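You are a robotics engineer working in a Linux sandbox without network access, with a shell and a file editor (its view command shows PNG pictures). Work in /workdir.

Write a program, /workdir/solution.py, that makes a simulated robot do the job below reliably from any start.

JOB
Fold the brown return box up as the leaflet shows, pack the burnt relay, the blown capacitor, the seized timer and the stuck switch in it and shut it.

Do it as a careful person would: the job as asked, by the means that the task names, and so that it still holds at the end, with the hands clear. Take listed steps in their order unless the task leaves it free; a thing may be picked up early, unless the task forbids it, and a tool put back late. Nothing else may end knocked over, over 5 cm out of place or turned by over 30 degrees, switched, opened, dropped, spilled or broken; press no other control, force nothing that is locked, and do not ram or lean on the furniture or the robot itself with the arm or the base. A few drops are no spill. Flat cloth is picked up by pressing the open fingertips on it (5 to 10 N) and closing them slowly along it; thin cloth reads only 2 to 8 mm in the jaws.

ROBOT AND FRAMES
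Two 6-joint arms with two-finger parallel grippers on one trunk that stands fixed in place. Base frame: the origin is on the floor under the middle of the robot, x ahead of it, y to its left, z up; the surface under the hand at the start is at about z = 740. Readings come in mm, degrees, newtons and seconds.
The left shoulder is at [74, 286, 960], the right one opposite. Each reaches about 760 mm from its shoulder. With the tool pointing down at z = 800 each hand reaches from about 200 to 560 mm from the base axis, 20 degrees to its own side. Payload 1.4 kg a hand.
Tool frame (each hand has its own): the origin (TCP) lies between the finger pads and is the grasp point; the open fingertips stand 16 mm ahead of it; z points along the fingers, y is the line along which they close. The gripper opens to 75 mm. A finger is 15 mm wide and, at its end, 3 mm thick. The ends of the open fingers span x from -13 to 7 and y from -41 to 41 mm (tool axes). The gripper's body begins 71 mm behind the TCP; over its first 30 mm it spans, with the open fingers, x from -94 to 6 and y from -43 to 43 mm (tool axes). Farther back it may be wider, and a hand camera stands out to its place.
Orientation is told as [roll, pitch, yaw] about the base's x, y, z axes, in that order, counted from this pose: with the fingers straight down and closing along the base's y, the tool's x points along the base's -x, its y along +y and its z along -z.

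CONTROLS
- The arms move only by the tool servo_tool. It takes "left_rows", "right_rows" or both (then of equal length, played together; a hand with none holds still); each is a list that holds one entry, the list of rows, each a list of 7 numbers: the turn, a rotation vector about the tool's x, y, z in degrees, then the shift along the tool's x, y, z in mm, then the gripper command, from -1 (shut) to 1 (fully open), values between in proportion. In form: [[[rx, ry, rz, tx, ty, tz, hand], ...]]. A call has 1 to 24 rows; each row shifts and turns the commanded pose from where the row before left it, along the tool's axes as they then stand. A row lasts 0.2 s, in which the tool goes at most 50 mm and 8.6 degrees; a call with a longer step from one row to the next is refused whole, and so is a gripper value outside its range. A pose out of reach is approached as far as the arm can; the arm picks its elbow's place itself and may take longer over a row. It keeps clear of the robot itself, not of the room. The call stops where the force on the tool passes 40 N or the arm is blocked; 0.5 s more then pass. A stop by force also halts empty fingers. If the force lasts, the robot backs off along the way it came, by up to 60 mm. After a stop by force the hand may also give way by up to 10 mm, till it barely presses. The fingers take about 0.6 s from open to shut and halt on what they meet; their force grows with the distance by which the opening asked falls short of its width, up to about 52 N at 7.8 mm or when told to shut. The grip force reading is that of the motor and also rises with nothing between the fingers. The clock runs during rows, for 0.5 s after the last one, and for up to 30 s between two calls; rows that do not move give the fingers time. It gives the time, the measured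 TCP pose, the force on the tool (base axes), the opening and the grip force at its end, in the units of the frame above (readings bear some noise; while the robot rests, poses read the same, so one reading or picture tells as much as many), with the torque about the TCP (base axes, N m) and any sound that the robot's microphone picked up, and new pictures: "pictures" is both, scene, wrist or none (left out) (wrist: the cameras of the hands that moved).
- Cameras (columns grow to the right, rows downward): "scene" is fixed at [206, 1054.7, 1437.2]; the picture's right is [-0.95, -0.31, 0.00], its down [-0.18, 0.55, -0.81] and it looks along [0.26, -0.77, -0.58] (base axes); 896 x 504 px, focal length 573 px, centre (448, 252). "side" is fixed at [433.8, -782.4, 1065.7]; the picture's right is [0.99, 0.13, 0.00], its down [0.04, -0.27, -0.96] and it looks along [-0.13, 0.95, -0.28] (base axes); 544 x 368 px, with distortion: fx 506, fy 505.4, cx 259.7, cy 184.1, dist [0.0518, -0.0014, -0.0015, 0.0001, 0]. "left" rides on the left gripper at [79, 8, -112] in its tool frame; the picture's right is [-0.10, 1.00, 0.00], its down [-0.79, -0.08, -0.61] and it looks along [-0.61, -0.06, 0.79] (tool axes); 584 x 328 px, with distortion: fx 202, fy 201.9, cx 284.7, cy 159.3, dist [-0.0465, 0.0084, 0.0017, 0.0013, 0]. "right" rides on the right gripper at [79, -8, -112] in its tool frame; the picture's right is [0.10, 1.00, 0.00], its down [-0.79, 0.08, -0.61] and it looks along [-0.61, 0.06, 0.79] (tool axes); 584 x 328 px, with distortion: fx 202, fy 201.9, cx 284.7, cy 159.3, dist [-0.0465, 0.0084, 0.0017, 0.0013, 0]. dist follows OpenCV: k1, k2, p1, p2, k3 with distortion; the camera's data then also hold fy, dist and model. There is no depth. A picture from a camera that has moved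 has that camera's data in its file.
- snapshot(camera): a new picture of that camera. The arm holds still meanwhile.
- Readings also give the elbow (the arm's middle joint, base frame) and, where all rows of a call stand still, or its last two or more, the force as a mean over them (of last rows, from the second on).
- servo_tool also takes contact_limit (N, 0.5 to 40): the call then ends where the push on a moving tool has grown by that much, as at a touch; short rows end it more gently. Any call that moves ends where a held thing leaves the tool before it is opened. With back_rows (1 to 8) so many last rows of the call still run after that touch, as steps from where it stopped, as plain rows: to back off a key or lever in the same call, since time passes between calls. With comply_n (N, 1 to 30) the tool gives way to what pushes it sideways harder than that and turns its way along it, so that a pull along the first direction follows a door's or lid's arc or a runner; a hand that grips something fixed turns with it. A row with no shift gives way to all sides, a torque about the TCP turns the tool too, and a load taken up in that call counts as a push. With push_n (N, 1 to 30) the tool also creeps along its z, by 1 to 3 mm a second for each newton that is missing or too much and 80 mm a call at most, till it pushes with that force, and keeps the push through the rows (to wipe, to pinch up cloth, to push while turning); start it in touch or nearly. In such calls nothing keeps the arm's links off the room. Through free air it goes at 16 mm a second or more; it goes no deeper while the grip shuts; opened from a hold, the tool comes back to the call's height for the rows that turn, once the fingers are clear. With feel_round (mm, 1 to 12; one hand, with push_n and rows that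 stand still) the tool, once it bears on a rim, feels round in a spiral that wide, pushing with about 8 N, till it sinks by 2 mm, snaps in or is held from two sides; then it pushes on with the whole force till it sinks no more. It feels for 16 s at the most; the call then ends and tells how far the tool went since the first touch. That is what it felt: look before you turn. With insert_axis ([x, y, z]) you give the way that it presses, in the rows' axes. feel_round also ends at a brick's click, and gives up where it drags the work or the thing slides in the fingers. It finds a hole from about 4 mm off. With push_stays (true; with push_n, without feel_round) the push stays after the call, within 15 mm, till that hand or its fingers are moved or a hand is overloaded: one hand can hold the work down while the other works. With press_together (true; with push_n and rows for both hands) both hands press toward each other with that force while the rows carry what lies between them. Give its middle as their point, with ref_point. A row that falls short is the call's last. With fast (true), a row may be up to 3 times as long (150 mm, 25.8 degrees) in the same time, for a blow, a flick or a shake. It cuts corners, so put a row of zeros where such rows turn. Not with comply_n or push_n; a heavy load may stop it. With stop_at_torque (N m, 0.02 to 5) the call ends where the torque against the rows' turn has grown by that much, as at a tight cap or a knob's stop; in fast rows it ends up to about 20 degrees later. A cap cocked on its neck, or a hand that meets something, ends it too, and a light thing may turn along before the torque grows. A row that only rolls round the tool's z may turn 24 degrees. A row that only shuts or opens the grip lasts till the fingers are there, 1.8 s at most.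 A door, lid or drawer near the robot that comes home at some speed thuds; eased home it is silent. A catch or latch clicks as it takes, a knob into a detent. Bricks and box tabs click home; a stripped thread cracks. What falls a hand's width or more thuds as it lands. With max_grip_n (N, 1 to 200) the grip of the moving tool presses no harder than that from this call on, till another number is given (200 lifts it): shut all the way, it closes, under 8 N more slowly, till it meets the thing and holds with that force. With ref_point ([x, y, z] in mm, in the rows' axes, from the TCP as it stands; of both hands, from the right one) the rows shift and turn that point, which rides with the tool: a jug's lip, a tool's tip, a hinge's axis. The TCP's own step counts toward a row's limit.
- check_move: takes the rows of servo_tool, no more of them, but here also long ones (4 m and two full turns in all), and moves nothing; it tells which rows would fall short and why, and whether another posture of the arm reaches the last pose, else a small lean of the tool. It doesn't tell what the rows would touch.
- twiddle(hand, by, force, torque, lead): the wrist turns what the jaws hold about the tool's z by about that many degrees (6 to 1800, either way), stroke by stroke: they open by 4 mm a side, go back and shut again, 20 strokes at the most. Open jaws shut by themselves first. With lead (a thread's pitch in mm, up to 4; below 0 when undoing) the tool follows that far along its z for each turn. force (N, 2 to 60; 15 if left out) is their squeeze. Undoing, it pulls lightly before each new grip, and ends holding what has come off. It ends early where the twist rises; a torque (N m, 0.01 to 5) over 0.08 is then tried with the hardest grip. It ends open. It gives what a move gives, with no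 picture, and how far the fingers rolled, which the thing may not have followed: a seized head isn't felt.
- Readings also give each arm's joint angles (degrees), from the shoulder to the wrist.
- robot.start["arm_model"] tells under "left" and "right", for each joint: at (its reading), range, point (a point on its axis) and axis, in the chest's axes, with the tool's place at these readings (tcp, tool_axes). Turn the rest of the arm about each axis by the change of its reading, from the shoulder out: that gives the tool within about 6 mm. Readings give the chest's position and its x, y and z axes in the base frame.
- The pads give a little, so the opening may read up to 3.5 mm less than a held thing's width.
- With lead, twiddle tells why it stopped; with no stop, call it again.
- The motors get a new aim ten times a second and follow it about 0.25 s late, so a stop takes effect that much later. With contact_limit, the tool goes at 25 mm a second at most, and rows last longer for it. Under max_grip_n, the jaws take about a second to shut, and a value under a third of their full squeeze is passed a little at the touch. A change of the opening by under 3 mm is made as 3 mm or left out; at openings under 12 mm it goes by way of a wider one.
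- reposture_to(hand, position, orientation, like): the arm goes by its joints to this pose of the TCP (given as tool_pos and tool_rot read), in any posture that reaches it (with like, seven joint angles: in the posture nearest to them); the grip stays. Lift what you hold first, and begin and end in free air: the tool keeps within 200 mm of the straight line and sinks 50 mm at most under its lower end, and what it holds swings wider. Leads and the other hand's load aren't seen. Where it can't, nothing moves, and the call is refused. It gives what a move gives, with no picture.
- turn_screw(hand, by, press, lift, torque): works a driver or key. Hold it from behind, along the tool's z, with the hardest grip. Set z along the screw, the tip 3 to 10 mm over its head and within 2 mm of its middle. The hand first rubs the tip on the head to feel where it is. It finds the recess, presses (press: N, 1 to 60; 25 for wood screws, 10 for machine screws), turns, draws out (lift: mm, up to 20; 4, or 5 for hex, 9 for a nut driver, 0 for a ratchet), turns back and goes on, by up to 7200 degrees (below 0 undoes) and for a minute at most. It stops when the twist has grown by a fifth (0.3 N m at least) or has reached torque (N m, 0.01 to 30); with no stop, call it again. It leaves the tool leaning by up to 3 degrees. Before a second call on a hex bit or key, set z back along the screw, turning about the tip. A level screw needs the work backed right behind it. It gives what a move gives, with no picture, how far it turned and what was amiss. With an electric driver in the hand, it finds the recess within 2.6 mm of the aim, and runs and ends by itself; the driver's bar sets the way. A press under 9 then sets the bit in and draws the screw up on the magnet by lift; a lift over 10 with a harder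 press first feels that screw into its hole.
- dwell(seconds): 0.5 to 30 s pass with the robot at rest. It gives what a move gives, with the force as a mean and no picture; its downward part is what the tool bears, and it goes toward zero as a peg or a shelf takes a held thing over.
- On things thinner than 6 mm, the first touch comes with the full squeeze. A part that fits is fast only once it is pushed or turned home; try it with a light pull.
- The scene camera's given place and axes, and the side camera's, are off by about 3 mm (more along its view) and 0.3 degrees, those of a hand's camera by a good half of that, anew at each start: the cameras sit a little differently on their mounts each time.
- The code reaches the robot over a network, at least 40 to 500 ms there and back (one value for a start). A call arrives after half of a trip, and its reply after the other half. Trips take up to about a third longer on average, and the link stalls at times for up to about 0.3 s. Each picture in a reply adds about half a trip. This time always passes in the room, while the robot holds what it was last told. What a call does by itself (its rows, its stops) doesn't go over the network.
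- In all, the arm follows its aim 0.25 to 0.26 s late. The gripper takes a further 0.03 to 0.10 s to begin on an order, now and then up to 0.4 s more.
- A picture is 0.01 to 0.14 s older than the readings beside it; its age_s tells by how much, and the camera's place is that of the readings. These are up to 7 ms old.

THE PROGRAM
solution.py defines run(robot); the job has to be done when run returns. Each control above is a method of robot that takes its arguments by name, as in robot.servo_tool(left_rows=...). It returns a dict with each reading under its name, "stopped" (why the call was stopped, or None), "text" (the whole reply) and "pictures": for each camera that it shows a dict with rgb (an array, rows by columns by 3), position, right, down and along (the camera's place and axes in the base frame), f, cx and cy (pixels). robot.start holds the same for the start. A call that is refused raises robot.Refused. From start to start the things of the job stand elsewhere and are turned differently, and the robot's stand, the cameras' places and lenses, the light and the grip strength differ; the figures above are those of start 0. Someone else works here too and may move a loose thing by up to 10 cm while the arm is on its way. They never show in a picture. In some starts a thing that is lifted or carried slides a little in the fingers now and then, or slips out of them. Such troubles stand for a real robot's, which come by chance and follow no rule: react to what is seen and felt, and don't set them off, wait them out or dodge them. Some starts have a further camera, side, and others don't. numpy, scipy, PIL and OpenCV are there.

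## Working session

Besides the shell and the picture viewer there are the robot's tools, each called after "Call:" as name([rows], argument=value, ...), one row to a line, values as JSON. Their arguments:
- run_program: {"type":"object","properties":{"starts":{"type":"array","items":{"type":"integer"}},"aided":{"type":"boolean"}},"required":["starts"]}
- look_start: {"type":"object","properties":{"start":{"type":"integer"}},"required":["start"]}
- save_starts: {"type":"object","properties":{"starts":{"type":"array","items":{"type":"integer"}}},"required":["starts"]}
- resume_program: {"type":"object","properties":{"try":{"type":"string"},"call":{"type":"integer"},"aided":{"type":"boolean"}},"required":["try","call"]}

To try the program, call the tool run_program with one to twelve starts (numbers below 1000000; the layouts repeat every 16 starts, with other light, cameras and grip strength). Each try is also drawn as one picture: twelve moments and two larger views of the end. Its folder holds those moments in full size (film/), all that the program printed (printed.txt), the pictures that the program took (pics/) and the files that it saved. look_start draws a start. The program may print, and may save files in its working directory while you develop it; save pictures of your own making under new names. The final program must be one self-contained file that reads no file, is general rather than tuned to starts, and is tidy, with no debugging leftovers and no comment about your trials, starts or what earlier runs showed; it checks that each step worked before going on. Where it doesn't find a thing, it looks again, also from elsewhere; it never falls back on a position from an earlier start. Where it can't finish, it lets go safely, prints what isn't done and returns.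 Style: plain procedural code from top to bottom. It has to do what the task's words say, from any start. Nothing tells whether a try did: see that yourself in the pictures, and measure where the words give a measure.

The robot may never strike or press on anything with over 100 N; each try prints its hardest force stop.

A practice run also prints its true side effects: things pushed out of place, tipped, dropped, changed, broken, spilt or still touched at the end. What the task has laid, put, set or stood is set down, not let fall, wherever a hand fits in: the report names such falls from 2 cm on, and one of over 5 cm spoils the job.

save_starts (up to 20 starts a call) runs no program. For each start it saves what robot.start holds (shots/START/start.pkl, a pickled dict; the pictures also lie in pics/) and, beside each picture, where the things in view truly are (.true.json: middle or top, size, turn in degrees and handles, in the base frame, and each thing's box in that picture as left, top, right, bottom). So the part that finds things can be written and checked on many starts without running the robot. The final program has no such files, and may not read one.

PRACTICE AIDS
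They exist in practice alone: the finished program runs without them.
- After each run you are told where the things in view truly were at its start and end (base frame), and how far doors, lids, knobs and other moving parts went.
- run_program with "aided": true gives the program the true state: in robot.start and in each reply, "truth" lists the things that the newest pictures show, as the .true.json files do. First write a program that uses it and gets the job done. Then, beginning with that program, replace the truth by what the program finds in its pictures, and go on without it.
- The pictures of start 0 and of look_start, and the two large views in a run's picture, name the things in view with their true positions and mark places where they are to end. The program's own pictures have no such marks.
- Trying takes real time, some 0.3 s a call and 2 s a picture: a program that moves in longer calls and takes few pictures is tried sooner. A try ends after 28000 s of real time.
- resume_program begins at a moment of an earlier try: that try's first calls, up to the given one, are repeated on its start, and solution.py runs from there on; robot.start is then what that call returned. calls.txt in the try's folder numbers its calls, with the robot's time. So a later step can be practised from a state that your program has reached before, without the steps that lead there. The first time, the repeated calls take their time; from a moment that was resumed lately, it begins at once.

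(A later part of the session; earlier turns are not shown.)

```bash
cd /workdir; for s in 187 176 179 181 185 191; do echo "== $s"; awk '/===== 17/{f=1} f' runs/064_start$s*/log.txt | head -22 | cut -c1-230 | sed 's/RFe=[0-9]* //; s/LFe=[0-9]* //; s/RBe=[0-9]* //; s/LBe=[0-9]* //; s/WT=[0-9]* //; s/IW=[0-9]* //; s/FW=[0-9]* //; s/RS=[0-9]* //; s/LS=[0-9]* //'; done
```

```text
== 187
===== 17 shut the lid after call 432
433 2732/810 lean_lid_over>go_both r14 L(1,354,65) e(1,4,5) F(1,-0,0) o74 R(-2,-141,72) e(-2,-1,-3) F(-3,1,0) o27 
434     lean_lid_over>look right TRUE FL=52 LW=93 box(388,-173,741,88 t0)
        FIT BW=30 LID=3 FL=48 LW=92 RW=93 box(380,-173,734,88) err(-3,1,1) off(-3,-20,-4) good 0.93 of 74 [8, 1.5, [('back wall', 10, 90), ('lid', 0, 80)]] cpu 1.3
435     lean_lid_over>look left TRUE FL=52 LW=93 box(388,-173,741,88 t0)
        FIT BW=30 LID=3 FL=48 LW=92 RW=93 box(388,-166,740,88) err(-1,-1,-3) off(3,-13,-0) good 0.92 of 62  cpu 0.5
436 2747/814 lean_lid_over>move_both r6 L(-3,258,54) e(-3,4,1) F(-2,-0,1) o74 R(-7,-95,23) e(-1,-2,-3) F(3,-2,-2) o0 
437 2772/818 lean_lid_over>move_both r16 L(4,69,46) e(6,23,-6) F(-1,8,3) o74 R(-8,-97,23) e(-1,-11,-6) F(-2,-4,-0) o0 
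438 2784/820 lean_lid_over>move_both r8 L(5,71,46) e(4,0,7) F(1,1,3) o74 R(-7,-144,117) e(-2,-1,-3) F(0,-0,-1) o30 
439     lean_lid_over>look right TRUE BW=91 FL=51 LID=56 LW=93 RW=94 box(391,-183,741,86 t0)
        FIT BW=90 LID=58 FL=49 LW=92 RW=93 box(381,-181,736,88) err(-3,1,1) off(-4,-24,-4) good 0.87 of 45 [8, 1.5, [('lid', 46, 82), ('flap', 26, 100)]] cpu 0.9
440 2801/824 shut_lid>tuck_flap r8 R(2,-66,141) e(0,-3,2) F(-0,-0,0) o30 
441 2813/826 tuck_flap>move_both r8 L(10,86,48) e(1,7,-3) F(0,1,0) o74 R(0,-65,91) e(2,-9,2) F(-3,-1,1) o30 
442 2828/828 tuck_flap>move_both r8 L(12,80,52) e(2,9,-4) F(2,1,1) o74 R(-0,-51,87) e(2,-8,-2) F(0,-3,-0) o30 
443 2840/830 tuck_flap>move_both r8 L(8,79,46) e(1,3,0) F(-1,0,-0) o74 R(-2,-53,65) e(1,-2,5) F(-3,-1,3) o30 
444 2856/834 tuck_flap>move_both r14 L(9,84,43) e(8,-12,19) F(-2,-0,2) o75 R(-3,-100,127) e(-3,-2,-4) F(-0,-1,-1) o30 
445 2868/836 shut_lid>go r7 R(-1,-68,97) e(-1,-1,-0) F(1,-1,-2) o22 
446 2880/839 run>shut_lid r9 R(2,-68,58) e(4,0,22) F(-1,-2,12) o22 
447 2889/841 run>shut_lid r7 L(8,135,96) e(-2,0,-5) F(3,-2,-1) o74 
448 2904/844 run>shut_lid r11 R(-2,-87,144) e(-2,-0,-3) F(-0,-1,-1) o75 
449 2918/849 rest>go r22 L(-189,602,204) e(0,-1,10) F(-0,-1,-1) o44 
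450     shut_lid>look right TRUE FL=50 LW=93 LID=54 box(390,-153,741,85 t0)
== 176
===== 17 shut the lid after call 493
494 3475/1083 lean_lid_over>go_both r14 L(-0,355,67) e(-0,5,7) F(0,-1,0) o75 R(-0,-141,75) e(-0,-1,0) F(-2,2,0) o39 
495     lean_lid_over>look right TRUE FL=60 LW=95 box(394,-163,741,92 t0)
        FIT BW=39 LID=-9 FL=66 LW=94 RW=93 box(395,-161,743,91) err(1,2,-2) off(-2,-13,0) good 0.93 of 84 [8, 1.5, [('back wall', 10, 90), ('lid', 0, 80)]] cpu 1.2
496     lean_lid_over>look left TRUE FL=60 LW=95 box(394,-163,741,92 t0)
        FIT BW=39 LID=-9 FL=66 LW=94 RW=93 box(391,-157,733,92) err(1,4,-2) off(-3,-9,-7) good 0.88 of 51  cpu 0.1
497 3486/1088 lean_lid_over>move_both r6 L(-1,258,58) e(-0,5,5) F(2,0,-0) o75 R(0,-92,36) e(-2,-3,-2) F(-1,-0,1) o0 
498 3502/1092 lean_lid_over>move_both r16 L(-3,60,49) e(-1,14,-3) F(-1,4,2) o74 R(1,-92,36) e(0,-10,-5) F(1,-2,0) o0 
499 3510/1094 lean_lid_over>move_both r8 L(-2,60,49) e(4,-2,6) F(1,-1,2) o75 R(1,-141,130) e(-2,-3,-3) F(0,1,-2) o30 
500     lean_lid_over>look right TRUE BW=90 LID=62 FL=59 LW=95 RW=94 box(390,-166,741,95 t0)
        FIT BW=90 LID=64 FL=69 LW=94 RW=93 box(394,-165,740,93) err(3,1,-1) off(-1,-14,0) good 0.77 of 43 [8, 1.5, [('lid', 46, 82), ('flap', 26, 100)]] cpu 0.8
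501 3524/1098 shut_lid>tuck_flap r7 R(1,-68,114) e(-1,-4,-0) F(3,-3,1) o30 
502 3534/1100 tuck_flap>move_both r8 L(-5,67,39) e(-1,8,-5) F(-1,2,-0) o75 R(0,-63,93) e(2,-8,4) F(1,-4,2) o30 
503 3545/1103 tuck_flap>move_both r8 L(-4,70,39) e(-0,19,-11) F(-1,5,1) o75 R(1,-59,89) e(4,-18,1) F(1,-8,3) o29 
504 3556/1106 tuck_flap>move_both r8 L(-5,75,33) e(2,18,-6) F(2,2,-0) o75 R(2,-56,64) e(5,-17,4) F(2,-7,4) o30 
505 3571/1109 tuck_flap>move_both r14 L(-5,78,28) e(7,-0,12) F(-1,1,3) o75 R(-2,-100,128) e(-2,-2,-3) F(-0,0,-2) o30 
506 3583/1112 shut_lid>go r7 R(-1,-68,97) e(-1,-1,0) F(2,-1,-0) o22 
507 3594/1115 run>shut_lid r9 R(1,-68,55) e(4,-1,22) F(-1,-2,9) o22 
508 3602/1117 run>shut_lid r6 L(-5,117,84) e(0,1,-5) F(0,-1,-0) o75 
509 3614/1120 run>shut_lid r11 R(-1,-87,143) e(-1,0,-4) F(-0,-0,-1) o75 
510 3633/1126 rest>go r22 L(-154,589,204) e(-2,-0,14) F(0,1,0) o44 
511     shut_lid>look right TRUE FL=38 LID=61 RW=93 LW=94 box(389,-138,741,94 t0)
== 179
===== 17 shut the lid after call 397
398 2792/839 lean_lid_over>go_both r14 L(1,353,62) e(1,3,2) F(0,-0,1) o75 R(1,-141,76) e(1,-1,1) F(-2,0,1) o45 
399     lean_lid_over>look right TRUE FL=41 LW=93 box(390,-164,741,90 t0)
        FIT BW=34 LID=-5 FL=40 LW=92 RW=94 box(390,-160,744,90) err(2,4,0) off(-1,-5,-1) good 0.91 of 80 [8, 1.5, [('back wall', 10, 90), ('lid', 0, 80)]] cpu 1.4
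400     lean_lid_over>look left TRUE FL=41 LW=93 box(390,-164,741,90 t0)
        FIT BW=34 LID=-5 FL=40 LW=92 RW=94 box(393,-152,742,88) err(-4,-2,-3) off(2,5,2) good 0.94 of 48  cpu 0.2
401 2808/844 lean_lid_over>move_both r6 L(-1,255,54) e(-2,2,1) F(-1,-0,1) o75 R(-4,-96,26) e(-1,-3,-3) F(0,0,-0) o0 
402 2835/848 lean_lid_over>move_both r16 L(2,63,52) e(4,16,1) F(-3,6,2) o74 R(-4,-97,27) e(1,-12,-5) F(1,-3,1) o0 
403 2848/850 lean_lid_over>move_both r8 L(3,62,53) e(4,-2,8) F(0,1,2) o75 R(-4,-143,121) e(-1,-1,-2) F(-1,0,-1) o30 
404     lean_lid_over>look right TRUE BW=90 FL=41 LID=64 RW=94 box(392,-168,741,89 t0)
        FIT BW=90 LID=61 FL=42 LW=92 RW=94 box(392,-165,741,88) err(3,4,0) off(-0,-6,-1) good 0.66 of 36 [8, 1.5, [('lid', 46, 82), ('flap', 26, 100)]] cpu 0.7
405 2866/854 shut_lid>tuck_flap r8 R(3,-71,135) e(2,-3,3) F(-1,-0,0) o30 
406 2880/856 tuck_flap>move_both r8 L(2,68,54) e(0,3,-0) F(1,-0,0) o75 R(2,-61,90) e(3,-6,1) F(0,-2,1) o30 
407 2894/858 tuck_flap>move_both r8 L(2,63,57) e(1,6,-3) F(1,1,0) o75 R(0,-54,89) e(3,-7,1) F(0,-2,1) o30 
408 2907/861 tuck_flap>move_both r8 L(-0,63,52) e(1,1,3) F(-3,2,1) o75 R(0,-56,66) e(3,-2,6) F(-2,-1,4) o30 
409 2926/864 tuck_flap>move_both r14 L(-0,70,44) e(6,-13,18) F(0,-1,2) o75 R(-0,-98,129) e(-0,-0,-2) F(0,-1,-0) o30 
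410 2939/867 shut_lid>go r7 R(0,-68,97) e(0,-1,-0) F(2,1,1) o21 
411 2951/870 run>shut_lid r9 R(2,-67,54) e(6,1,20) F(1,-1,9) o21 
412 2961/872 run>shut_lid r7 L(-0,123,100) e(-1,0,-4) F(3,-3,-1) o75 
413 2976/875 run>shut_lid r11 R(-0,-87,145) e(-0,-0,-2) F(-4,-0,-0) o75 
414 2992/880 rest>go r22 L(-191,593,188) e(2,1,-1) F(-2,-0,0) o50 
415     shut_lid>look right TRUE FL=38 RW=94 LID=54 box(393,-141,741,86 t0)
== 181
===== 17 shut the lid after call 556
557 3475/1071 lean_lid_over>go_both r16 L(1,352,62) e(1,2,2) F(1,1,1) o75 R(-1,-140,73) e(-1,0,-2) F(0,-0,0) o42 
558     lean_lid_over>look right TRUE FL=50 LW=93 box(406,-177,741,87 t0)
        FIT BW=30 FL=47 LW=91 RW=92 box(404,-184,734,87) err(-3,-6,3) off(14,-19,-3) good 0.89 of 77 [8, 1.5, [('back wall', 10, 90), ('lid', 0, 80)]] cpu 1.5
559     lean_lid_over>look left TRUE FL=50 LW=93 box(406,-177,741,87 t0)
        FIT BW=30 FL=47 LW=91 RW=92 box(408,-179,741,87) err(-4,-2,-2) off(17,-17,2) good 0.89 of 55  cpu 0.1
560 3487/1075 lean_lid_over>move_both r7 L(-1,255,56) e(-1,2,3) F(-3,1,0) o75 R(-2,-95,20) e(-0,-3,-3) F(3,-1,-1) o0 
561 3505/1079 lean_lid_over>move_both r16 L(2,56,54) e(5,10,4) F(-3,5,2) o75 R(-3,-95,21) e(1,-10,-5) F(-1,-4,0) o0 
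562 3513/1082 lean_lid_over>move_both r8 L(3,55,55) e(4,-2,10) F(-2,3,2) o75 R(-3,-145,114) e(-1,-3,-4) F(0,0,-1) o30 
563     lean_lid_over>look right TRUE BW=90 LID=72 FL=50 LW=93 RW=90 box(410,-187,741,86 t0)
        FIT BW=90 LID=73 FL=57 LW=91 RW=92 box(405,-193,737,87) err(-3,-4,2) off(14,-25,-3) good 0.90 of 53 [8, 1.5, [('lid', 46, 82), ('flap', 26, 100)]] cpu 1.0
564 3523/1085 shut_lid>tuck_flap r6 R(1,-75,93) e(-0,-2,-1) F(1,-0,1) o30 
565 3531/1087 tuck_flap>move_both r8 L(4,66,61) e(3,6,3) F(-1,2,1) o75 R(0,-63,87) e(2,-8,-1) F(-1,-2,0) o30 
566 3538/1089 tuck_flap>move_both r8 L(4,61,62) e(3,9,-1) F(-1,3,0) o75 R(0,-56,85) e(3,-11,-3) F(2,-3,-1) o30 
567 3546/1091 tuck_flap>move_both r8 L(4,62,59) e(6,4,7) F(-2,3,0) o75 R(1,-56,75) e(4,-5,16) F(-1,-2,8) o30 
568 3557/1095 tuck_flap>move_both r14 L(4,65,56) e(11,-13,29) F(-0,-0,4) o75 R(-1,-99,126) e(-1,-1,-5) F(2,-1,-1) o30 
569 3565/1097 shut_lid>go r7 R(1,-68,95) e(1,-1,-2) F(4,0,0) o21 
570 3574/1100 run>shut_lid r9 R(1,-77,49) e(6,-9,15) F(-1,-2,6) o21 
571 3581/1102 run>shut_lid r7 L(3,114,113) e(-1,-1,-2) F(2,-0,-0) o75 
572 3594/1105 run>shut_lid r11 R(-2,-87,143) e(-2,-0,-4) F(1,-1,-0) o75 
573 3606/1110 rest>go r23 L(-218,613,193) e(3,2,0) F(2,1,1) o55 
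574     shut_lid>look right TRUE FL=51 LW=93 RW=90 box(411,-165,741,85 t0)
== 185
===== 17 shut the lid after call 477
478 2942/852 lean_lid_over>go_both r14 L(-1,352,68) e(-1,2,8) F(-2,1,1) o74 R(1,-143,72) e(1,-3,-3) F(-1,1,0) o37 
479     lean_lid_over>look right TRUE FL=53 LW=93 box(396,-153,741,88 t0)
        FIT BW=34 LID=-4 FL=59 LW=93 RW=92 box(397,-152,743,89) err(4,-1,-1) off(5,-8,1) good 0.83 of 78 [8, 1.5, [('back wall', 10, 90), ('lid', 0, 80)]] cpu 1.7
480     lean_lid_over>look left TRUE FL=53 LW=93 box(396,-153,741,88 t0)
        FIT BW=34 LID=-4 FL=59 LW=93 RW=92 box(406,-148,735,90) err(-1,7,1) off(16,-3,-5) good 0.98 of 51  cpu 0.2
481 2955/856 lean_lid_over>move_both r7 L(-4,259,58) e(-4,5,5) F(-1,0,0) o74 R(-9,-91,32) e(2,-4,-7) F(2,-0,-1) o0 
482 2978/860 lean_lid_over>move_both r16 L(-3,61,50) e(-1,14,-1) F(-4,4,3) o74 R(-10,-92,35) e(3,-12,-7) F(1,-2,0) o0 
483 2988/862 lean_lid_over>move_both r8 L(-2,62,50) e(4,-0,6) F(1,-0,2) o74 R(-11,-139,129) e(-0,-2,-5) F(-1,-0,-3) o30 
484     lean_lid_over>look right TRUE BW=90 LID=63 FL=53 LW=93 RW=93 box(396,-157,741,89 t0)
        FIT BW=90 LID=61 FL=71 LW=93 RW=92 box(398,-155,742,90) err(4,-0,-0) off(7,-9,1) good 0.86 of 43 [8, 1.5, [('lid', 46, 82), ('flap', 26, 100)]] cpu 1.2
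485 3003/865 shut_lid>tuck_flap r7 R(2,-66,120) e(2,-4,-2) F(-1,-1,1) o30 
486 3015/868 tuck_flap>move_both r8 L(1,68,40) e(-3,7,-3) F(-2,1,1) o74 R(1,-62,87) e(2,-6,-2) F(1,-2,1) o30 
487 3027/870 tuck_flap>move_both r8 L(1,67,41) e(-3,14,-7) F(2,1,1) o75 R(1,-54,84) e(3,-12,-4) F(1,-3,1) o30 
488 3039/872 tuck_flap>move_both r8 L(2,69,39) e(-0,11,1) F(-0,1,2) o74 R(1,-53,80) e(4,-8,21) F(-1,-7,9) o31 
489 3053/876 tuck_flap>move_both r14 L(4,74,33) e(7,-5,18) F(0,0,2) o75 R(-1,-101,127) e(-1,-3,-4) F(0,0,-1) o30 
490 3060/878 shut_lid>go r7 R(1,-69,92) e(1,-2,-5) F(1,-0,-0) o22 
491 3067/880 run>shut_lid r9 R(2,-69,51) e(7,-2,18) F(-0,-0,12) o22 
492 3073/882 run>shut_lid r6 L(-3,126,84) e(-0,2,-3) F(2,-0,0) o74 
493 3081/885 run>shut_lid r11 R(-2,-88,142) e(-2,-1,-5) F(-3,-0,-1) o74 
494 3096/890 rest>go r22 L(-186,577,198) e(-2,-1,11) F(-1,-2,-1) o50 
495     shut_lid>look right TRUE FL=20 LID=64 RW=92 LW=92 box(396,-147,741,88 t0)
== 191
===== 17 shut the lid after call 452
453 3058/901 lean_lid_over>go_both r14 L(-4,355,67) e(-4,5,7) F(0,1,1) o74 R(2,-141,73) e(2,-1,-2) F(-3,2,0) o46 
454     lean_lid_over>look right TRUE FL=51 LW=94 box(390,-174,741,90 t0)
        FIT BW=30 LID=3 FL=47 LW=92 RW=93 box(391,-176,739,89) err(-0,1,-0) off(28,12,-2) good 0.92 of 73 [8, 1.5, [('back wall', 10, 90), ('lid', 0, 80)]] cpu 1.6
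455     lean_lid_over>look left TRUE FL=51 LW=94 box(390,-174,741,90 t0)
        FIT BW=30 LID=3 FL=47 LW=92 RW=93 box(383,-169,735,88) err(0,-2,-8) off(22,16,-4) good 0.94 of 54  cpu 0.1
456 3072/905 lean_lid_over>move_both r7 L(-5,259,56) e(-5,6,3) F(1,1,0) o74 R(7,-94,29) e(-0,-1,-5) F(1,-1,-1) o0 
457 3095/909 lean_lid_over>move_both r16 L(-1,64,49) e(1,18,-3) F(-2,6,3) o74 R(9,-97,30) e(3,-12,-7) F(0,-3,-2) o0 
458 3105/911 lean_lid_over>move_both r8 L(-0,64,49) e(4,-2,7) F(1,-0,3) o74 R(8,-144,124) e(1,-2,-4) F(2,-2,-0) o30 
459     lean_lid_over>look right TRUE BW=90 FL=51 LID=61 LW=94 box(393,-182,741,89 t0)
        FIT BW=90 LID=61 FL=53 LW=92 RW=93 box(393,-185,740,89) err(1,1,1) off(29,6,-2) good 0.85 of 47 [8, 1.5, [('lid', 46, 82), ('flap', 26, 100)]] cpu 1.3
460 3119/914 shut_lid>tuck_flap r7 R(2,-68,131) e(3,-2,1) F(0,0,0) o30 
461 3127/917 tuck_flap>move_both r8 L(-11,79,42) e(-1,8,-4) F(1,0,0) o74 R(2,-63,89) e(4,-8,0) F(2,-2,1) o30 
462 3135/919 tuck_flap>move_both r8 L(-11,73,45) e(-1,9,-7) F(0,-0,0) o74 R(1,-50,86) e(4,-8,-2) F(0,-1,1) o30 
463 3143/921 tuck_flap>move_both r8 L(-14,72,41) e(-2,3,-1) F(-1,0,0) o74 R(1,-52,65) e(4,-2,5) F(-1,-2,3) o30 
464 3155/925 tuck_flap>move_both r14 L(-14,78,34) e(4,-12,16) F(-0,-1,2) o75 R(0,-99,126) e(0,-2,-5) F(1,-0,0) o30 
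465 3161/927 shut_lid>go r7 R(2,-68,94) e(2,-1,-3) F(3,1,-0) o24 
466 3168/929 run>shut_lid r9 R(2,-70,49) e(8,-2,15) F(1,-1,6) o21 
467 3174/931 run>shut_lid r7 L(-18,127,87) e(-5,1,-8) F(-0,-0,-1) o74 
468 3183/934 run>shut_lid r11 R(1,-87,142) e(1,0,-5) F(0,0,-1) o75 
469 3192/940 rest>go r24 L(-195,609,202) e(-7,-1,11) F(2,1,1) o54 
470     shut_lid>look right TRUE FL=52 RW=93 LID=53 box(392,-154,741,88 t0)
```

```bash
cd /workdir; grep -h '!!' runs/06[0-4]*/log.txt | sed 's/[0-9]\+\(\.[0-9]*\)\?/N/g' | sort | uniq -c | sort -rn | head -30 | cut -c1-420; echo; grep -h -B1 'out of reach' runs/064*/log.txt | cut -c1-330 | head -40
```

```text
     21       !! ['stopped in row N (right hand): the held thing left the tool; the commanded pose is now the measured one']
     18       !! ['left hand out of reach, approached as far as the arm can: row N (row N: the arm would meet the other arm; short by N mm and N degrees)']
      9       !! ['stopped in row N (right hand): the force on the tool passed its limit at N N (the readings are from after the stop); the commanded pose is now the measured one']
      8       !! ['right hand out of reach, approached as far as the arm can: row N (row N: the arm would meet the other arm; short by N mm and N degrees)']
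      7       !! ['heard: click, click']
      6       !! ['stopped in row N (left hand): the force on the tool passed its limit at N N (the readings are from after the stop); the commanded pose is now the measured one']
      2       !! ['right hand out of reach, approached as far as the arm can: row N (row N: joint N at its end (N is at the shoulder); short by N mm and N degrees)']
      1       !! ['stopped in row N (left hand): the held thing left the tool; the commanded pose is now the measured one']
      1       !! ['heard: click, click', 'stopped in row N (right hand): the force on the tool passed its limit at N N (the readings are from after the stop); the commanded pose is now the measured one']

97 699/225 bend_side>lift_edge r6 L(-6,-0,155) e(-30,11,-1) F(-5,0,0) o70  
      !! ['left hand out of reach, approached as far as the arm can: row 6 (row 6: the arm would meet the other arm; short by 14.0 mm and 7.0 degrees)']
--
112 811/261 bend_side>lift_edge r6 L(-19,-4,143) e(-43,9,-12) F(-4,1,-0) o70  
      !! ['left hand out of reach, approached as far as the arm can: row 5 (row 5: the arm would meet the other arm; short by 12.0 mm and 7.0 degrees)']
--
131 917/293 raise_side>go r5 R(-15,-15,107) e(10,5,2) F(1,-2,0) o0  
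      !! ['right hand out of reach, approached as far as the arm can: row 4 (row 4: the arm would meet the other arm; short by 13.0 mm and 7.0 degrees)']
--
165 1136/369 bend_side>lift_edge r7 L(-14,3,142) e(-38,16,-5) F(-1,3,2) o70  
      !! ['left hand out of reach, approached as far as the arm can: row 6 (row 6: the arm would meet the other arm; short by 9.0 mm and 6.0 degrees)']
--
184 1265/410 bend_side>lift_edge r9 L(-24,5,134) e(-38,10,-15) F(-1,2,1) o70  
      !! ['left hand out of reach, approached as far as the arm can: row 6 (row 6: the arm would meet the other arm; short by 7.0 mm and 6.0 degrees)']
--
203 1378/452 bend_side>lift_edge r9 L(-15,7,133) e(-37,12,-8) F(2,3,2) o70  
      !! ['left hand out of reach, approached as far as the arm can: row 6 (row 6: the arm would meet the other arm; short by 4.0 mm and 3.0 degrees)']
204 1381/453 bend_side>lift_edge r10 L(-14,6,131) e(108,2,24) F(-5,1,2) o70  
      !! ['left hand out of reach, approached as far as the arm can: row 1 (row 1: the arm would meet the other arm; short by 8.0 mm and 2.0 degrees)']
--
95 655/222 bend_side>lift_edge r6 L(-13,3,147) e(-35,14,-5) F(-1,3,1) o70  
      !! ['left hand out of reach, approached as far as the arm can: row 6 (row 6: the arm would meet the other arm; short by 14.0 mm and 8.0 degrees)']
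--
110 766/257 bend_side>lift_edge r6 L(-25,-1,135) e(-43,13,-19) F(-2,2,-0) o70  
      !! ['left hand out of reach, approached as far as the arm can: row 5 (row 5: the arm would meet the other arm; short by 14.0 mm and 8.0 degrees)']
111 770/258 bend_side>lift_edge r9 L(-24,-3,136) e(112,1,23) F(2,3,1) o70  
      !! ['left hand out of reach, approached as far as the arm can: row 1 (row 1: the arm would meet the other arm; short by 12.0 mm and 5.0 degrees)']
--
132 921/307 bend_side>lift_edge r6 L(-31,-1,141) e(-47,14,-16) F(-6,1,-1) o70  
      !! ['left hand out of reach, approached as far as the arm can: row 4 (row 4: the arm would meet the other arm; short by 4.0 mm and 2.0 degrees)']
133 925/308 bend_side>lift_edge r9 L(-30,-2,142) e(109,2,27) F(-3,3,1) o70  
      !! ['left hand out of reach, approached as far as the arm can: row 1 (row 1: the arm would meet the other arm; short by 15.0 mm and 5.0 degrees)']
--
142 952/308 bend_side>lift_edge r6 R(-14,-9,140) e(10,1,-6) F(-1,0,0) o70  
      !! ['right hand out of reach, approached as far as the arm can: row 6 (row 6: the arm would meet the other arm; short by 11.0 mm and 6.0 degrees)']
--
147 996/318 bend_side>lift_edge r8 R(33,-7,152) e(49,-5,0) F(2,-0,2) o71  
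      !! ['right hand out of reach, approached as far as the arm can: row 7 (row 7: the arm would meet the other arm; short by 5.0 mm and 4.0 degrees)']
--
160 1075/341 bend_side>lift_edge r6 L(-2,5,156) e(-26,13,7) F(-9,-0,0) o70  
```

```bash
cd /workdir; for s in 184 190; do ./lg 064_start$s $( [ $s = 184 ] && echo "190 225" || echo "250 285") ; echo; done
```

```text
190 pinch_ear L(-89,46,22) e(3,0,-3) F(1,3,0) o11
191 pinch_ear L(-81,91,67) e(0,-6,-8) F(0,1,0) o50
192 l: LBe=90 LS=80 box(398,-1,741,0) |  LS=84 LBe=89 RS=83 box(398,-1,741,1) 0.79
===== 10 fold the front wall after call 193
196 r:  box(398,-1,741,0) |  RS=83 box(397,-3,741,2) 0.91
197 take_wall R(89,1,30) e(-1,2,1) F(-1,-1,0) o40
198 settle R(91,-2,27) e(-2,0,-1) F(0,1,0) o40
199 grip R(90,-2,26) e(-3,-1,-1) F(1,0,0) o2
200 slide R(168,76,25) e(-1,-1,-4) F(0,-1,2) o2
201 settle R(169,76,25) e(-1,-2,-7) F(0,-1,1) o2
203 r: RS=84 box(384,-169,741,86) |   box(392,-169,741,88) 0.69
205 r:  box(384,-169,741,86) |   box(383,-161,739,87) 0.88
206 take_wall R(-94,-34,28) e(0,2,-1) F(0,0,1) o40
207 grip R(-93,-35,27) e(0,1,-2) F(1,1,2) o2
208 rock R(-89,-81,56) e(17,7,12) F(-3,1,15) o2
209 rock R(-94,-37,27) e(-2,-2,-1) F(0,-1,3) o2
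213 l: LS=85 FW=23 box(385,-176,741,84) |   box(382,-174,743,86) 0.81
214 pin L(-12,19,0) e(34,-59,90) F(0,3,21)
215 r:  box(385,-177,741,84) |   box(381,-179,737,85) 0.88
216 get_under R(1,-205,2) e(-1,4,12) F(1,-2,6)
217 get_under R(5,-179,3) e(5,-10,-2) F(2,-5,3) o1
218 roll_front R(-1,-112,80) e(0,-7,-8) F(3,-3,0) o1
219 roll_front R(2,-65,48) e(5,-8,0) F(2,-5,2) o46
220 roll_front R(3,-64,48) e(6,-1,10) F(-1,-6,10) o35
221 roll_front R(3,-64,50) e(7,2,24) F(0,-8,16) o29
222 roll_front R(3,-63,55) e(5,-4,42) F(-2,-7,28) o28
223 roll_front R(1,-63,50) e(4,1,52) F(-2,-6,32) o28
224 roll_front R(-2,-63,58) e(4,2,72) F(1,0,4) o28
!! ['stopped in row 2 (right hand): the force on the tool passed its limit at 40 N 
225 roll_front L(-9,24,6) e(41,-57,85) F(0,2,19)

250 pinch_ear L(-83,96,69) e(-2,-1,-6) F(-2,-3,0) o50
251 l: LBe=88 box(404,-14,741,-2) |  LBe=87 RS=90 RFe=102 RBe=83 box(403,-19,744,-2) 0.94
===== 10 fold the front wall after call 252
255 r:  box(404,-14,741,-2) |  RS=90 RFe=102 RBe=83 box(403,-23,741,-2) 0.88
256 take_wall R(90,0,28) e(-4,3,6) F(0,1,0) o40
257 grip R(89,-1,28) e(-4,2,5) F(-1,2,2) o2
258 slide R(142,88,28) e(-3,6,5) F(1,-1,0) o2
259 settle R(143,84,28) e(-4,9,5) F(-2,3,3) o2
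261 r: RS=90 box(390,-169,741,88) |  RFe=102 RBe=83 box(396,-167,739,88) 0.94
263 r:  box(390,-169,741,88) |  RFe=102 RBe=83 box(390,-167,739,88) 0.90
264 take_wall R(-91,-35,27) e(2,3,4) F(-1,-1,0) o40
265 grip R(-91,-36,27) e(1,2,4) F(0,0,0) o2
266 rock R(-91,-81,52) e(14,6,9) F(-2,2,3) o2
267 rock R(-90,-34,30) e(2,1,2) F(-1,-2,1) o2
271 l: FW=23 box(394,-172,741,87) |  RFe=102 RBe=83 box(391,-179,749,88) 0.82
272 pin L(-12,19,0) e(36,-60,93) F(0,1,18)
273 r:  box(394,-173,741,87) |  RFe=102 RBe=83 box(391,-176,739,87) 0.90
274 get_under R(2,-211,-5) e(3,0,5) F(0,0,0)
275 get_under R(1,-204,-2) e(1,-35,0) F(-1,-13,8)
276 roll_front R(2,-111,77) e(3,-7,-4) F(3,-4,0)
277 roll_front R(5,-64,52) e(8,-8,11) F(3,-8,4) o46
278 roll_front R(4,-63,48) e(8,-1,18) F(1,-5,6) o35
279 roll_front R(5,-65,44) e(10,1,26) F(1,-6,14) o29
280 roll_front R(4,-63,19) e(7,-4,15) F(2,-1,5) o29
281 roll_front R(4,-65,15) e(8,-2,25) F(0,0,0) o26
!! ['stopped in row 1 (right hand): the held thing left the tool
282 roll_front L(-11,15,10) e(37,-60,87) F(0,3,20)
283 roll_front R(3,-64,1) e(11,1,23) F(0,-3,16) o26
284 roll_front R(3,-67,3) e(3,1,-3) F(0,1,0) o22
!! ['stopped in row 2 (right hand): the held thing left the tool
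285 roll_front L(-11,14,10) e(37,-60,88) F(0,2,19)
```

```bash
cd /workdir; ./lg 064_start184 226 300 | cut -c1-170; echo; ./lg 064_start190 286 330 | cut -c1-170; echo; for s in 176 179 181 185 187 191 183 189; do grep -E 'roll_front r' runs/064_start$s*/log.txt | awk '{printf "%s %s %s | ", $5,$6,$8}'; echo; done
```

```text
226 roll_front R(-7,-62,59) e(3,5,81) F(0,-1,5) o28
!! ['stopped in row 11 (right hand): the force on the tool passed its limit at 43 N 
227 roll_front L(-7,23,6) e(40,-58,87) F(0,3,19)
228 roll_front R(-5,-60,52) e(-6,8,39) F(-3,-1,28) o22
229 roll_front R(-5,-63,51) e(-6,8,38) F(-2,0,30) o17
230 roll_front R(-5,-68,51) e(-6,7,38) F(-1,0,30) o10
231 grip R(-5,-72,51) e(-6,3,38) F(-1,0,29)
##### Trouble when trying to fold the front wall: the inner wall did not roll in.
238 s: WT=50 FW=53 box(382,-152,741,84) | LOCATE scene True WT=56 box(384,-159,740,84) 
242 s:  box(382,-152,741,84) | LOCATE scene True WT=56 box(383,-159,740,84) 
242 s:  box(382,-152,741,84) |  WT=56 box(379,-146,743,84) 0.61
243 pin L(-11,18,0) e(35,-51,83) F(0,2,22)
244 r:  box(382,-153,741,84) |  WT=56 box(379,-154,738,84) 0.79
245 get_under R(3,-208,0) e(1,0,9) F(1,-3,5)
246 get_under R(-1,-170,2) e(-1,-1,-2) F(1,-1,-1)
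247 roll_front R(-1,-109,84) e(0,-4,-2) F(1,-1,0)
248 roll_front R(1,-56,69) e(3,1,23) F(-2,-6,14) o47
249 roll_front R(1,-52,65) e(4,12,29) F(0,-1,9) o34
250 roll_front R(1,-51,55) e(5,17,31) F(-2,-1,13) o26
251 roll_front R(1,-48,48) e(2,12,37) F(-3,0,21) o27
252 roll_front R(2,-49,45) e(4,16,49) F(-2,0,29) o26
253 roll_front R(7,-37,10) e(12,30,25) F(-2,5,11) o29
254 roll_front R(7,-42,10) e(5,26,-1) F(1,6,-1) o21
255 roll_front R(6,-46,11) e(5,26,0) F(0,7,-1) o18
256 roll_front R(7,-51,12) e(5,24,1) F(-1,4,-1) o10
257 grip R(6,-56,12) e(5,19,1) F(0,3,1)
##### Trouble when trying to fold the front wall: the inner wall did not roll in.
263 s: WT=57 IW=33 box(381,-158,741,82) | LOCATE scene True  box(383,-166,740,82) 
266 l:  box(381,-158,741,82) |   box(379,-151,750,82) 0.51
267 pin L(-13,17,-7) e(34,-49,78) F(-2,3,20)
268 r:  box(381,-158,741,82) |   box(379,-159,738,82) 0.94
269 get_under R(1,-217,4) e(-4,-21,13) F(0,0,0)
270 get_under R(-6,-189,14) e(-6,-21,6) F(1,-1,0)
271 roll_front R(-6,-120,92) e(-5,-15,2) F(2,-2,-1)
272 roll_front R(-4,-74,63) e(-1,-17,13) F(1,-4,8) o46
273 roll_front R(-4,-81,58) e(-1,-17,18) F(1,-4,11) o33
274 roll_front R(-5,-91,49) e(-1,-24,20) F(0,-5,13) o28
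275 roll_front R(-5,-89,51) e(-4,-29,36) F(-1,-4,21) o27
276 roll_front R(-5,-90,49) e(-3,-25,48) F(-1,-3,30) o27
277 roll_front R(-9,-91,46) e(-4,-24,57) F(-1,-4,35) o27
278 roll_front R(-11,-92,54) e(-4,-22,74) F(0,0,3) o27
!! ['stopped in row 2 (right hand): the force on the tool passed its limit at 40 N 
279 roll_front L(-12,24,5) e(39,-50,80) F(1,1,20)
280 roll_front R(-10,-88,50) e(-11,-19,35) F(-3,-7,28) o24
281 roll_front R(-10,-84,50) e(-11,-13,35) F(0,-3,28) o15
282 roll_front R(-9,-83,49) e(-11,-8,34) F(-1,-4,28) o10
283 grip R(-9,-78,49) e(-10,-4,34) F(-1,-2,28)
##### Trouble when trying to fold the front wall: the inner wall did not roll in.
##### Not done: fold the front wall, bend the back wall, fold the right wing, fold the left wing, fold the flap, raise the back wall, pack the parts, shut the lid.
##### 0:0/0s 1:0/125s 2:57/33s 3:73/20s 4:84/51s 5:118/26s 6:133/34s 7:148/34s 8:163/32s 9:178/33s 10:193/180s FAILED  real 1984


286 roll_front R(3,-72,3) e(3,0,-3) F(0,0,-1) o18
!! ['stopped in row 2 (right hand): the held thing left the tool
287 roll_front L(-10,13,10) e(37,-60,89) F(-1,1,19)
288 roll_front R(3,-76,3) e(3,-1,-3) F(0,-1,-1) o10
!! ['stopped in row 2 (right hand): the held thing left the tool
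289 roll_front L(-9,12,10) e(37,-60,89) F(-2,2,19)
290 grip R(3,-76,3) e(0,0,0) F(0,0,0) o9
292 seat_tabs R(2,-73,23) e(-3,7,-5) F(-1,2,-2) o20
293 grip R(1,-76,24) e(-3,4,-4) F(-1,0,0) o11
294 seat_tabs R(2,-77,1) e(15,9,35) F(2,1,22) o9
295 seat_tabs R(3,-76,4) e(-3,5,3) F(-1,2,1) o20
296 seat_tabs R(2,-74,10) e(-4,7,-6) F(0,2,-2) o20
297 grip R(2,-77,10) e(-4,4,-6) F(1,2,0) o9
298 seat_tabs R(0,-78,-4) e(17,11,52) F(0,0,31) o9
299 seat_tabs R(3,-78,2) e(-1,4,6) F(0,1,3) o20
300 seat_tabs R(28,-73,12) e(-16,7,-2) F(-1,2,0) o20
301 grip R(29,-78,12) e(-15,3,-1) F(-3,1,-1) o9
302 seat_tabs R(29,-78,-1) e(12,10,62) F(-1,1,30) o9
303 seat_tabs R(31,-77,3) e(-13,4,4) F(-2,1,1) o20
304 seat_tabs R(-6,-71,15) e(18,9,0) F(6,1,-2) o20
305 grip R(-8,-76,15) e(16,4,0) F(2,0,0) o10
306 seat_tabs R(-9,-77,0) e(31,10,40) F(0,-1,26) o9
307 seat_tabs R(-13,-75,4) e(12,6,4) F(-1,2,0) o20
##### Trouble when trying to fold the front wall: the tabs did not click into their slots.
313 s: WT=34 IW=72 FW=52 RFe=89 box(394,-175,741,86) | LOCATE scene True WT=56 IW=32 RFe=102 box(398,-176,740,87) 
316 l:  box(394,-175,741,86) |  WT=56 IW=32 RFe=102 RBe=83 box(396,-185,744,87) 0.84
317 pin L(-11,18,4) e(45,-65,99) F(-1,5,24)
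318 r:  box(395,-178,741,87) |  FW=37 WT=56 IW=32 RFe=102 RBe=83 box(393,-175,739,87) 0.76
319 get_under R(5,-210,-7) e(0,0,3) F(1,0,0)
320 get_under R(5,-205,-6) e(5,-36,-2) F(2,-13,5)
321 roll_front R(-3,-105,77) e(-2,0,-2) F(0,-1,0)
322 roll_front R(0,-66,38) e(3,-10,0) F(1,-4,1) o46
323 roll_front R(0,-72,37) e(4,-10,10) F(0,0,0) o34
!! ['stopped in row 3 (right hand): the held thing left the tool
324 roll_front L(-8,8,10) e(44,-64,90) F(-1,2,20)
325 roll_front R(0,-72,32) e(5,-6,17) F(0,0,1) o28
!! ['stopped in row 3 (right hand): the held thing left the tool
326 roll_front L(-7,7,10) e(44,-63,91) F(-2,3,20)
327 roll_front R(0,-68,8) e(3,-10,7) F(-2,-1,4) o29
328 roll_front R(0,-68,2) e(4,-5,15) F(2,-1,8) o28
329 roll_front R(0,-72,4) e(-1,-4,0) F(1,0,0) o22
!! ['stopped in row 2 (right hand): the held thing left the tool
330 roll_front L(-6,6,11) e(44,-63,91) F(2,1,19)

R(0,-113,89) e(1,-9,-5) o0 | R(0,-65,55) e(4,-10,4) o46 | R(0,-64,53) e(4,-3,12) o34 | R(-0,-67,45) e(5,-3,18) o28 | R(-1,-65,34) e(4,-8,20) o28 | R(1,-66,14) e(7,-4,14) o28 | R(1,-69,13) e(0,-1,-4) o24 | R(1,-75,15) e(1,-3,-3) o9 | R(1,-77,14) e(1,-2,-3) o13 | L(-13,24,-5) e(36,-64,88) o0 | 
R(-2,-113,90) e(-1,-8,-4) o0 | R(-2,-64,56) e(1,-8,2) o46 | R(-3,-65,54) e(1,-3,10) o34 | R(-3,-68,49) e(2,-3,18) o28 | R(-5,-71,50) e(-1,-12,33) o27 | R(-3,-69,15) e(1,-6,12) o28 | R(-3,-72,14) e(-3,-4,-5) o24 | R(-3,-75,15) e(-4,-3,-4) o17 | R(-3,-78,16) e(-4,-3,-4) o11 | 
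R(-1,-115,70) e(0,-11,-8) o0 | R(6,-74,43) e(9,-18,6) o46 | R(7,-70,44) e(10,-7,16) o34 | R(9,-68,43) e(14,-2,27) o28 | R(5,-64,9) e(7,-5,6) o28 | R(4,-63,2) e(8,1,14) o28 | R(4,-68,5) e(3,1,2) o22 | L(-13,14,12) e(40,-57,91) o0 | R(3,-75,5) e(2,-3,3) o16 | L(-11,13,12) e(40,-57,92) o0 | R(3,-74,5) e(2,1,2) o11 | 
R(-2,-112,86) e(-1,-8,-5) o0 | R(-2,-66,55) e(2,-10,4) o46 | R(-2,-63,52) e(2,-0,13) o35 | R(-3,-64,45) e(2,1,18) o28 | R(-5,-64,31) e(-1,-5,18) o27 | R(-3,-64,14) e(2,-1,15) o27 | R(-3,-68,14) e(-3,0,-2) o23 | R(-2,-70,14) e(-3,2,-1) o18 | R(-2,-73,15) e(-3,1,-1) o11 | 
R(1,-111,81) e(2,-7,-7) o0 | R(4,-62,49) e(7,-6,1) o46 | R(4,-66,45) e(8,-3,7) o35 | R(5,-68,39) e(10,-1,13) o28 | R(6,-66,24) e(8,-7,12) o28 | R(5,-67,6) e(8,-3,8) o28 | R(5,-69,7) e(4,-0,-6) o25 | R(5,-73,7) e(4,-1,-5) o18 | R(4,-79,8) e(3,-4,-5) o14 | L(-6,15,10) e(38,-57,88) o0 | 
R(1,-113,70) e(2,-8,-8) o0 | R(3,-61,42) e(6,-6,5) o46 | R(2,-65,38) e(6,-4,12) o32 | L(-20,14,1) e(35,-64,88) o0 | R(2,-66,28) e(8,-1,15) o28 | R(1,-63,8) e(5,-5,8) o28 | R(0,-64,2) e(6,-1,16) o28 | R(0,-71,4) e(-0,-2,2) o22 | L(-19,13,2) e(35,-63,89) o0 | R(0,-74,4) e(-0,-2,2) o15 | L(-18,13,2) e(35,-63,89) o0 | R(1,-77,4) e(0,-2,2) o10 | L(-18,11,2) e(35,-63,89) o0 | 
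R(-1,-112,85) e(-1,-8,-5) o0 | R(1,-63,51) e(4,-9,3) o46 | R(2,-67,47) e(6,-7,9) o34 | R(2,-69,42) e(8,-6,18) o29 | R(3,-67,34) e(9,-11,24) o28 | R(3,-68,13) e(9,-7,17) o29 | R(3,-71,13) e(3,-2,-1) o24 | R(3,-73,14) e(3,-2,-0) o19 | R(3,-76,14) e(3,-1,-0) o12 | 
R(-0,-112,81) e(1,-8,-6) o0 | R(4,-61,49) e(7,-4,3) o46 | R(3,-64,45) e(7,-1,9) o35 | R(4,-66,39) e(8,0,14) o28 | R(3,-63,21) e(5,-4,10) o28 | R(4,-64,9) e(7,-0,12) o28 | R(3,-68,9) e(2,1,-3) o21 | L(-14,7,17) e(37,-59,89) o0 | R(3,-71,9) e(2,1,-3) o15 | L(-15,7,17) e(36,-59,90) o0 | R(2,-74,9) e(1,1,-3) o11 | L(-15,6,17) e(36,-59,89) o0 | 
```

```bash
cd /workdir; for d in runs/064_start*; do echo "$(basename $d): $(awk '/===== 4/{f=1} /===== 11/{f=0} f' $d/log.txt | grep -E 'TRUE|FIT' | grep -A1 -E 'raise_side>look|roll_front>look|fold_ear>look' | grep -v '^--' | paste - - | awk '{t=$0; split(t,a,"FIT"); n=$2; sub(/>look/,"",n); ls="";rs="";fl="";fr=""; if(match(a[1],/LS=[0-9]+/)) ls=substr(a[1],RSTART+3,RLENGTH-3); if(match(a[1],/RS=[0-9]+/)) rs=substr(a[1],RSTART+3,RLENGTH-3); if(match(a[2],/LS=[0-9]+/)) fl=substr(a[2],RSTART+3,RLENGTH-3); if(match(a[2],/RS=[0-9]+/)) fr=substr(a[2],RSTART+3,RLENGTH-3); s=ls"/"rs"("fl"/"fr")"; if(s!=p) printf "%s:%s ", substr(n,1,2), s; p=s}')"; done
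```

```text
064_start176: ra:37/18(16/11) ra:61/18(61/11) ra:86/18(86/11) ra:85/57(86/40) ra:83/57(86/40) ra:83/86(86/85) fo:82/86(86/85) fo:82/82(86/85) fo:83/82(86/85) fo:82/82(86/85) fo:71/86(/) LS:/(86/85) 
064_start177: 
064_start179: ra:24/16(17/15) ra:80/16(79/15) ra:87/16(86/15) ra:86/86(86/85) fo:86/82(86/85) fo:83/82(86/85) fo:87/82(86/85) fo:81/82(86/85) fo:82/86(86/85) fo:82/80(86/85) fo:88/80(86/85) fo:83/80(86/85) ro:86/86(86/85) 
064_start180: 
064_start181: ra:40/16(16/10) ra:57/16(55/10) ra:83/16(82/10) ra:91/16(85/10) ra:91/78(85/78) ra:91/83(85/83) fo:91/82(85/83) fo:91/78(85/83) fo:87/78(85/83) fo:88/78(85/83) fo:88/81(85/83) fo:88/83(85/83) fo:88/81(85/83) fo:89/79(85/83) fo:84/79(85/83) ro:92/83(85/83) 
064_start183: ra:40/16(13/11) ra:66/16(66/11) ra:80/16(81/11) ra:89/16(88/11) ra:89/84(88/84) fo:89/82(88/84) fo:87/82(88/84) fo:90/82(88/84) fo:88/82(88/84) fo:88/83(88/84) fo:88/80(88/84) fo:87/80(88/84) fo:85/80(88/84) ro:90/85(88/84) 
064_start184: ra:38/14(15/12) ra:61/14(61/12) ra:84/14(84/12) ra:84/83(84/83) fo:84/82(84/83) fo:84/81(84/83) fo:82/81(84/83) fo:82/83(84/83) fo:82/80(84/83) fo:82/77(84/83) fo:83/77(84/83) fo:80/77(84/83) ro:85/83(84/83) ro:85/84(84/83) 
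064_start185: ra:35/16(11/15) ra:58/16(55/15) ra:85/16(83/15) ra:91/16(84/15) ra:88/16(84/15) ra:87/82(84/81) ra:83/82(84/81) ra:83/89(84/89) fo:83/85(84/89) fo:82/85(84/89) fo:80/85(84/89) fo:80/89(84/89) fo:80/84(84/89) fo:83/84(84/89) fo:87/84(84/89) fo:82/84(84/89) ro:85/89(84/89) 
064_start187: ra:24/16(16/10) ra:84/16(83/10) ra:90/16(88/10) ra:87/16(88/10) ra:86/84(88/82) ra:83/84(88/82) ra:83/90(88/89) fo:83/87(88/89) fo:83/82(88/89) fo:86/82(88/89) fo:88/82(88/89) fo:87/82(88/89) fo:86/85(88/89) fo:86/83(88/89) fo:86/80(88/89) fo:87/78(88/89) fo:84/78(88/89) ro:91/88(88/89) 
064_start189: ra:25/17(11/16) ra:56/17(54/16) ra:79/17(78/16) ra:88/17(87/16) ra:88/82(87/82) ra:88/89(87/89) fo:88/86(87/89) fo:88/88(87/89) fo:88/87(87/89) fo:88/83(87/89) fo:88/75(87/89) fo:87/75(87/89) fo:83/74(87/89) ro:89/89(87/89) 
064_start190: ra:39/16(15/14) ra:56/16(46/14) ra:60/16(57/14) ra:79/16(79/14) ra:79/81(79/82) ra:79/89(79/90) fo:79/86(79/90) fo:79/87(79/90) fo:74/87(79/90) fo:74/83(79/90) fo:74/82(79/90) fo:79/82(79/90) fo:78/81(79/90) ro:80/89(79/90) ro:80/90(79/90) 
064_start191: ra:36/13(16/12) ra:87/13(84/12) ra:82/13(84/12) ra:82/81(84/80) ra:82/89(84/88) fo:82/86(84/88) fo:82/82(84/88) fo:85/82(84/88) fo:82/82(84/88) fo:80/82(84/88) fo:80/87(84/88) fo:80/80(84/88) fo:84/80(84/88) fo:81/80(84/88) ro:88/90(84/88) 
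```

```bash
cd /workdir; ./lg 064_start184 84 135 | cut -c1-150; echo; ./lg 064_start181 | awk '/===== 16/{f=1} /===== 17/{f=0} f' | grep -v PARTS | head -70 | cut -c1-150
```

```text
84 r: LS=38 RS=14 box(398,1,741,0) |  LS=15 RS=12 box(401,1,737,2) 0.95
===== 4 raise the left side after call 84
88 r:  box(398,1,741,0) |  LS=15 box(396,-1,738,2) 0.84
89 pin R(40,0,2) e(-31,29,59) F(3,1,24)
90 l:  box(398,1,741,0) |  LS=15 box(403,-22,742,3) 0.67
91 get_under L(-167,1,2) e(3,0,11) F(-3,-4,8)
92 get_under L(-131,-1,3) e(-5,-1,-2) F(-2,2,0)
93 sweep L(-123,-3,10) e(-14,-5,-25) F(-3,0,-2)
94 sweep L(-122,-4,14) e(-24,-8,-32) F(-4,-2,-4)
95 sweep L(-119,-5,18) e(-33,-11,-37) F(-6,-1,-5)
96 sweep L(-117,-5,22) e(-44,-14,-40) F(-7,0,-6)
97 sweep L(-113,-5,29) e(-57,-16,-37) F(-9,2,-4)
98 sweep L(-49,6,53) e(-14,-6,-10) F(1,0,0)
99 sweep L(-124,-2,102) e(1,-2,-5) F(2,2,1)
102 r: LS=61 box(398,-1,741,1) |  LS=61 box(396,5,741,2) 0.95
104 r:  box(398,-1,741,1) |   box(395,1,739,2) 0.86
105 pin R(39,-5,2) e(-33,28,58) F(4,0,23)
106 l:  box(398,-1,741,1) |   box(397,-2,740,2) 0.92
107 get_under L(-164,-3,5) e(3,-3,14) F(-2,-3,5)
108 get_under L(-125,-2,6) e(1,-2,-1) F(-1,0,0)
109 sweep L(-117,-1,23) e(-3,-1,-6) F(0,1,-1)
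110 sweep L(-106,-4,32) e(-6,-6,-10) F(-1,1,-1)
111 sweep L(-93,-5,38) e(-13,-7,-5) F(-3,-3,-1)
112 sweep L(-83,-5,38) e(-20,-7,-6) F(-3,-2,0)
113 sweep L(-77,-5,37) e(-23,-9,-10) F(-2,2,-1)
114 sweep L(-62,-7,13) e(9,16,67) F(-5,0,28)
115 sweep L(-128,-4,102) e(-2,-4,-8) F(0,0,-2)
118 r: LS=84 LFe=-38 LBe=-38 box(397,0,741,1) |  LS=84 LFe=-38 LBe=-38 box(395,7,740,2) 0.92
===== 5 raise the right side after call 118
120 l:  box(397,0,741,1) |   box(397,1,742,2) 0.95
121 pin L(-39,-1,0) e(35,26,57) F(-4,0,23)
122 r:  box(397,0,741,1) |   box(394,3,738,1) 0.92
123 get_under R(165,0,2) e(-2,1,11) F(1,-2,7)
124 get_under R(135,5,3) e(9,4,-1) F(4,0,3)
125 sweep R(126,4,20) e(14,3,-17) F(4,1,-3)
126 sweep R(113,5,33) e(21,2,-13) F(5,-3,0)
127 sweep R(89,4,40) e(21,-1,-4) F(7,-3,0)
128 sweep R(76,4,38) e(26,0,-7) F(7,-5,1)
129 sweep R(60,3,18) e(-5,26,68) F(7,0,29)
130 sweep R(128,-2,100) e(1,-2,-7) F(0,-3,0)
133 l: RS=83 RFe=-36 RBe=-36 box(398,-1,741,1) |  RS=83 RFe=-36 RBe=-25 box(394,-1,741,2) 0.92
===== 6 fold in the right front ear after call 133
135 l:  box(398,-1,741,1) |  RBe=-25 box(396,1,742,2) 0.84

===== 16 pack the parts after call 480
486 take_part R(189,-72,5) e(4,3,10) F(3,0,3) o60
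487 settle R(189,-72,6) e(6,4,10) F(2,1,4) o60
488 grip R(188,-73,5) e(6,4,9) F(0,0,2) o43
489 carry R(182,-73,35) e(-4,1,-10) F(-2,0,-2) o43
490 carry R(41,32,71) e(0,0,-3) F(2,2,-2) o43
491 r:  box(386,-179,741,86) |  WT=90 IW=90 LBe=78 box(391,-173,742,87) 0.71
492 carry R(50,33,48) e(9,1,14) F(-2,-2,3) o43
493 put_down R(38,36,7) e(7,5,10) F(-2,-1,2) o29
!! ['stopped in row 6 (right hand): the held thing left the tool
499 take_part R(160,-154,4) e(2,0,9) F(1,1,3) o60
500 settle R(160,-154,4) e(4,0,9) F(2,0,4) o60
501 grip R(160,-157,3) e(4,-3,8) F(0,0,2) o32
502 carry R(154,-156,36) e(-4,-3,-8) F(-1,0,-1) o32
503 carry R(-35,31,71) e(0,-1,-3) F(3,2,0) o32
504 r:  box(392,-180,741,86) |  WT=90 IW=90 LBe=78 box(395,-170,743,87) 0.73
505 carry R(-33,31,34) e(2,-1,1) F(2,1,-1) o32
506 put_down R(-35,33,5) e(2,0,9) F(0,-1,5) o32
512 draw_into_reach R(245,-163,28) e(23,-1,33) F(2,0,6)
513 draw_into_reach R(192,-70,28) e(37,-8,33) F(2,-2,5)
514 draw_into_reach R(191,-72,82) e(-1,-2,-6) F(0,1,-2)
519 take_part R(201,-76,3) e(1,3,9) F(-3,0,4) o70
520 grip R(202,-81,3) e(2,-2,10) F(-3,-1,1) o41
!! ['stopped in row 1 (right hand): the held thing left the tool
521 carry R(197,-80,38) e(-2,-3,-5) F(-7,-1,0) o41
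522 carry R(38,-30,70) e(-2,-3,-4) F(-2,-1,0) o41
523 r:  box(392,-179,741,86) |  WT=90 IW=90 LBe=78 box(399,-174,739,87) 0.47
524 carry R(42,-26,36) e(1,1,3) F(-1,0,0) o41
525 put_down R(45,-25,8) e(6,3,12) F(-1,0,7) o41
528 r:  box(406,-176,741,87) |  WT=90 IW=90 LBe=78 box(408,-172,739,88) 0.72
SPOTS (218,-361) (484,-132) (458,-98) (328,-251) (512,-239) (463,-171) (418,-291) (602,-363) | TRUE rel(360,-144,753,173,0) cap(528,-259,750,-3,0) tim
542 take_part R(136,-83,5) e(1,0,8) F(-3,1,5) o61
543 settle R(136,-82,5) e(-1,-1,8) F(-2,0,5) o61
544 grip R(137,-86,5) e(0,-5,8) F(1,-1,2) o34
545 carry R(136,-84,40) e(-1,-3,-6) F(1,-2,-1) o34
546 carry R(-34,-29,70) e(1,-2,-3) F(-1,1,-1) o34
547 r:  box(406,-176,741,87) |  WT=90 IW=90 LBe=78 box(410,-169,742,88) 0.71
548 carry R(-34,-28,33) e(2,-1,0) F(-3,-2,1) o34
549 put_down R(-35,-26,5) e(2,0,10) F(-2,-1,7) o34
556 r:  box(406,-177,741,87) |  WT=90 IW=90 LBe=78 box(408,-170,739,88) 0.72
```

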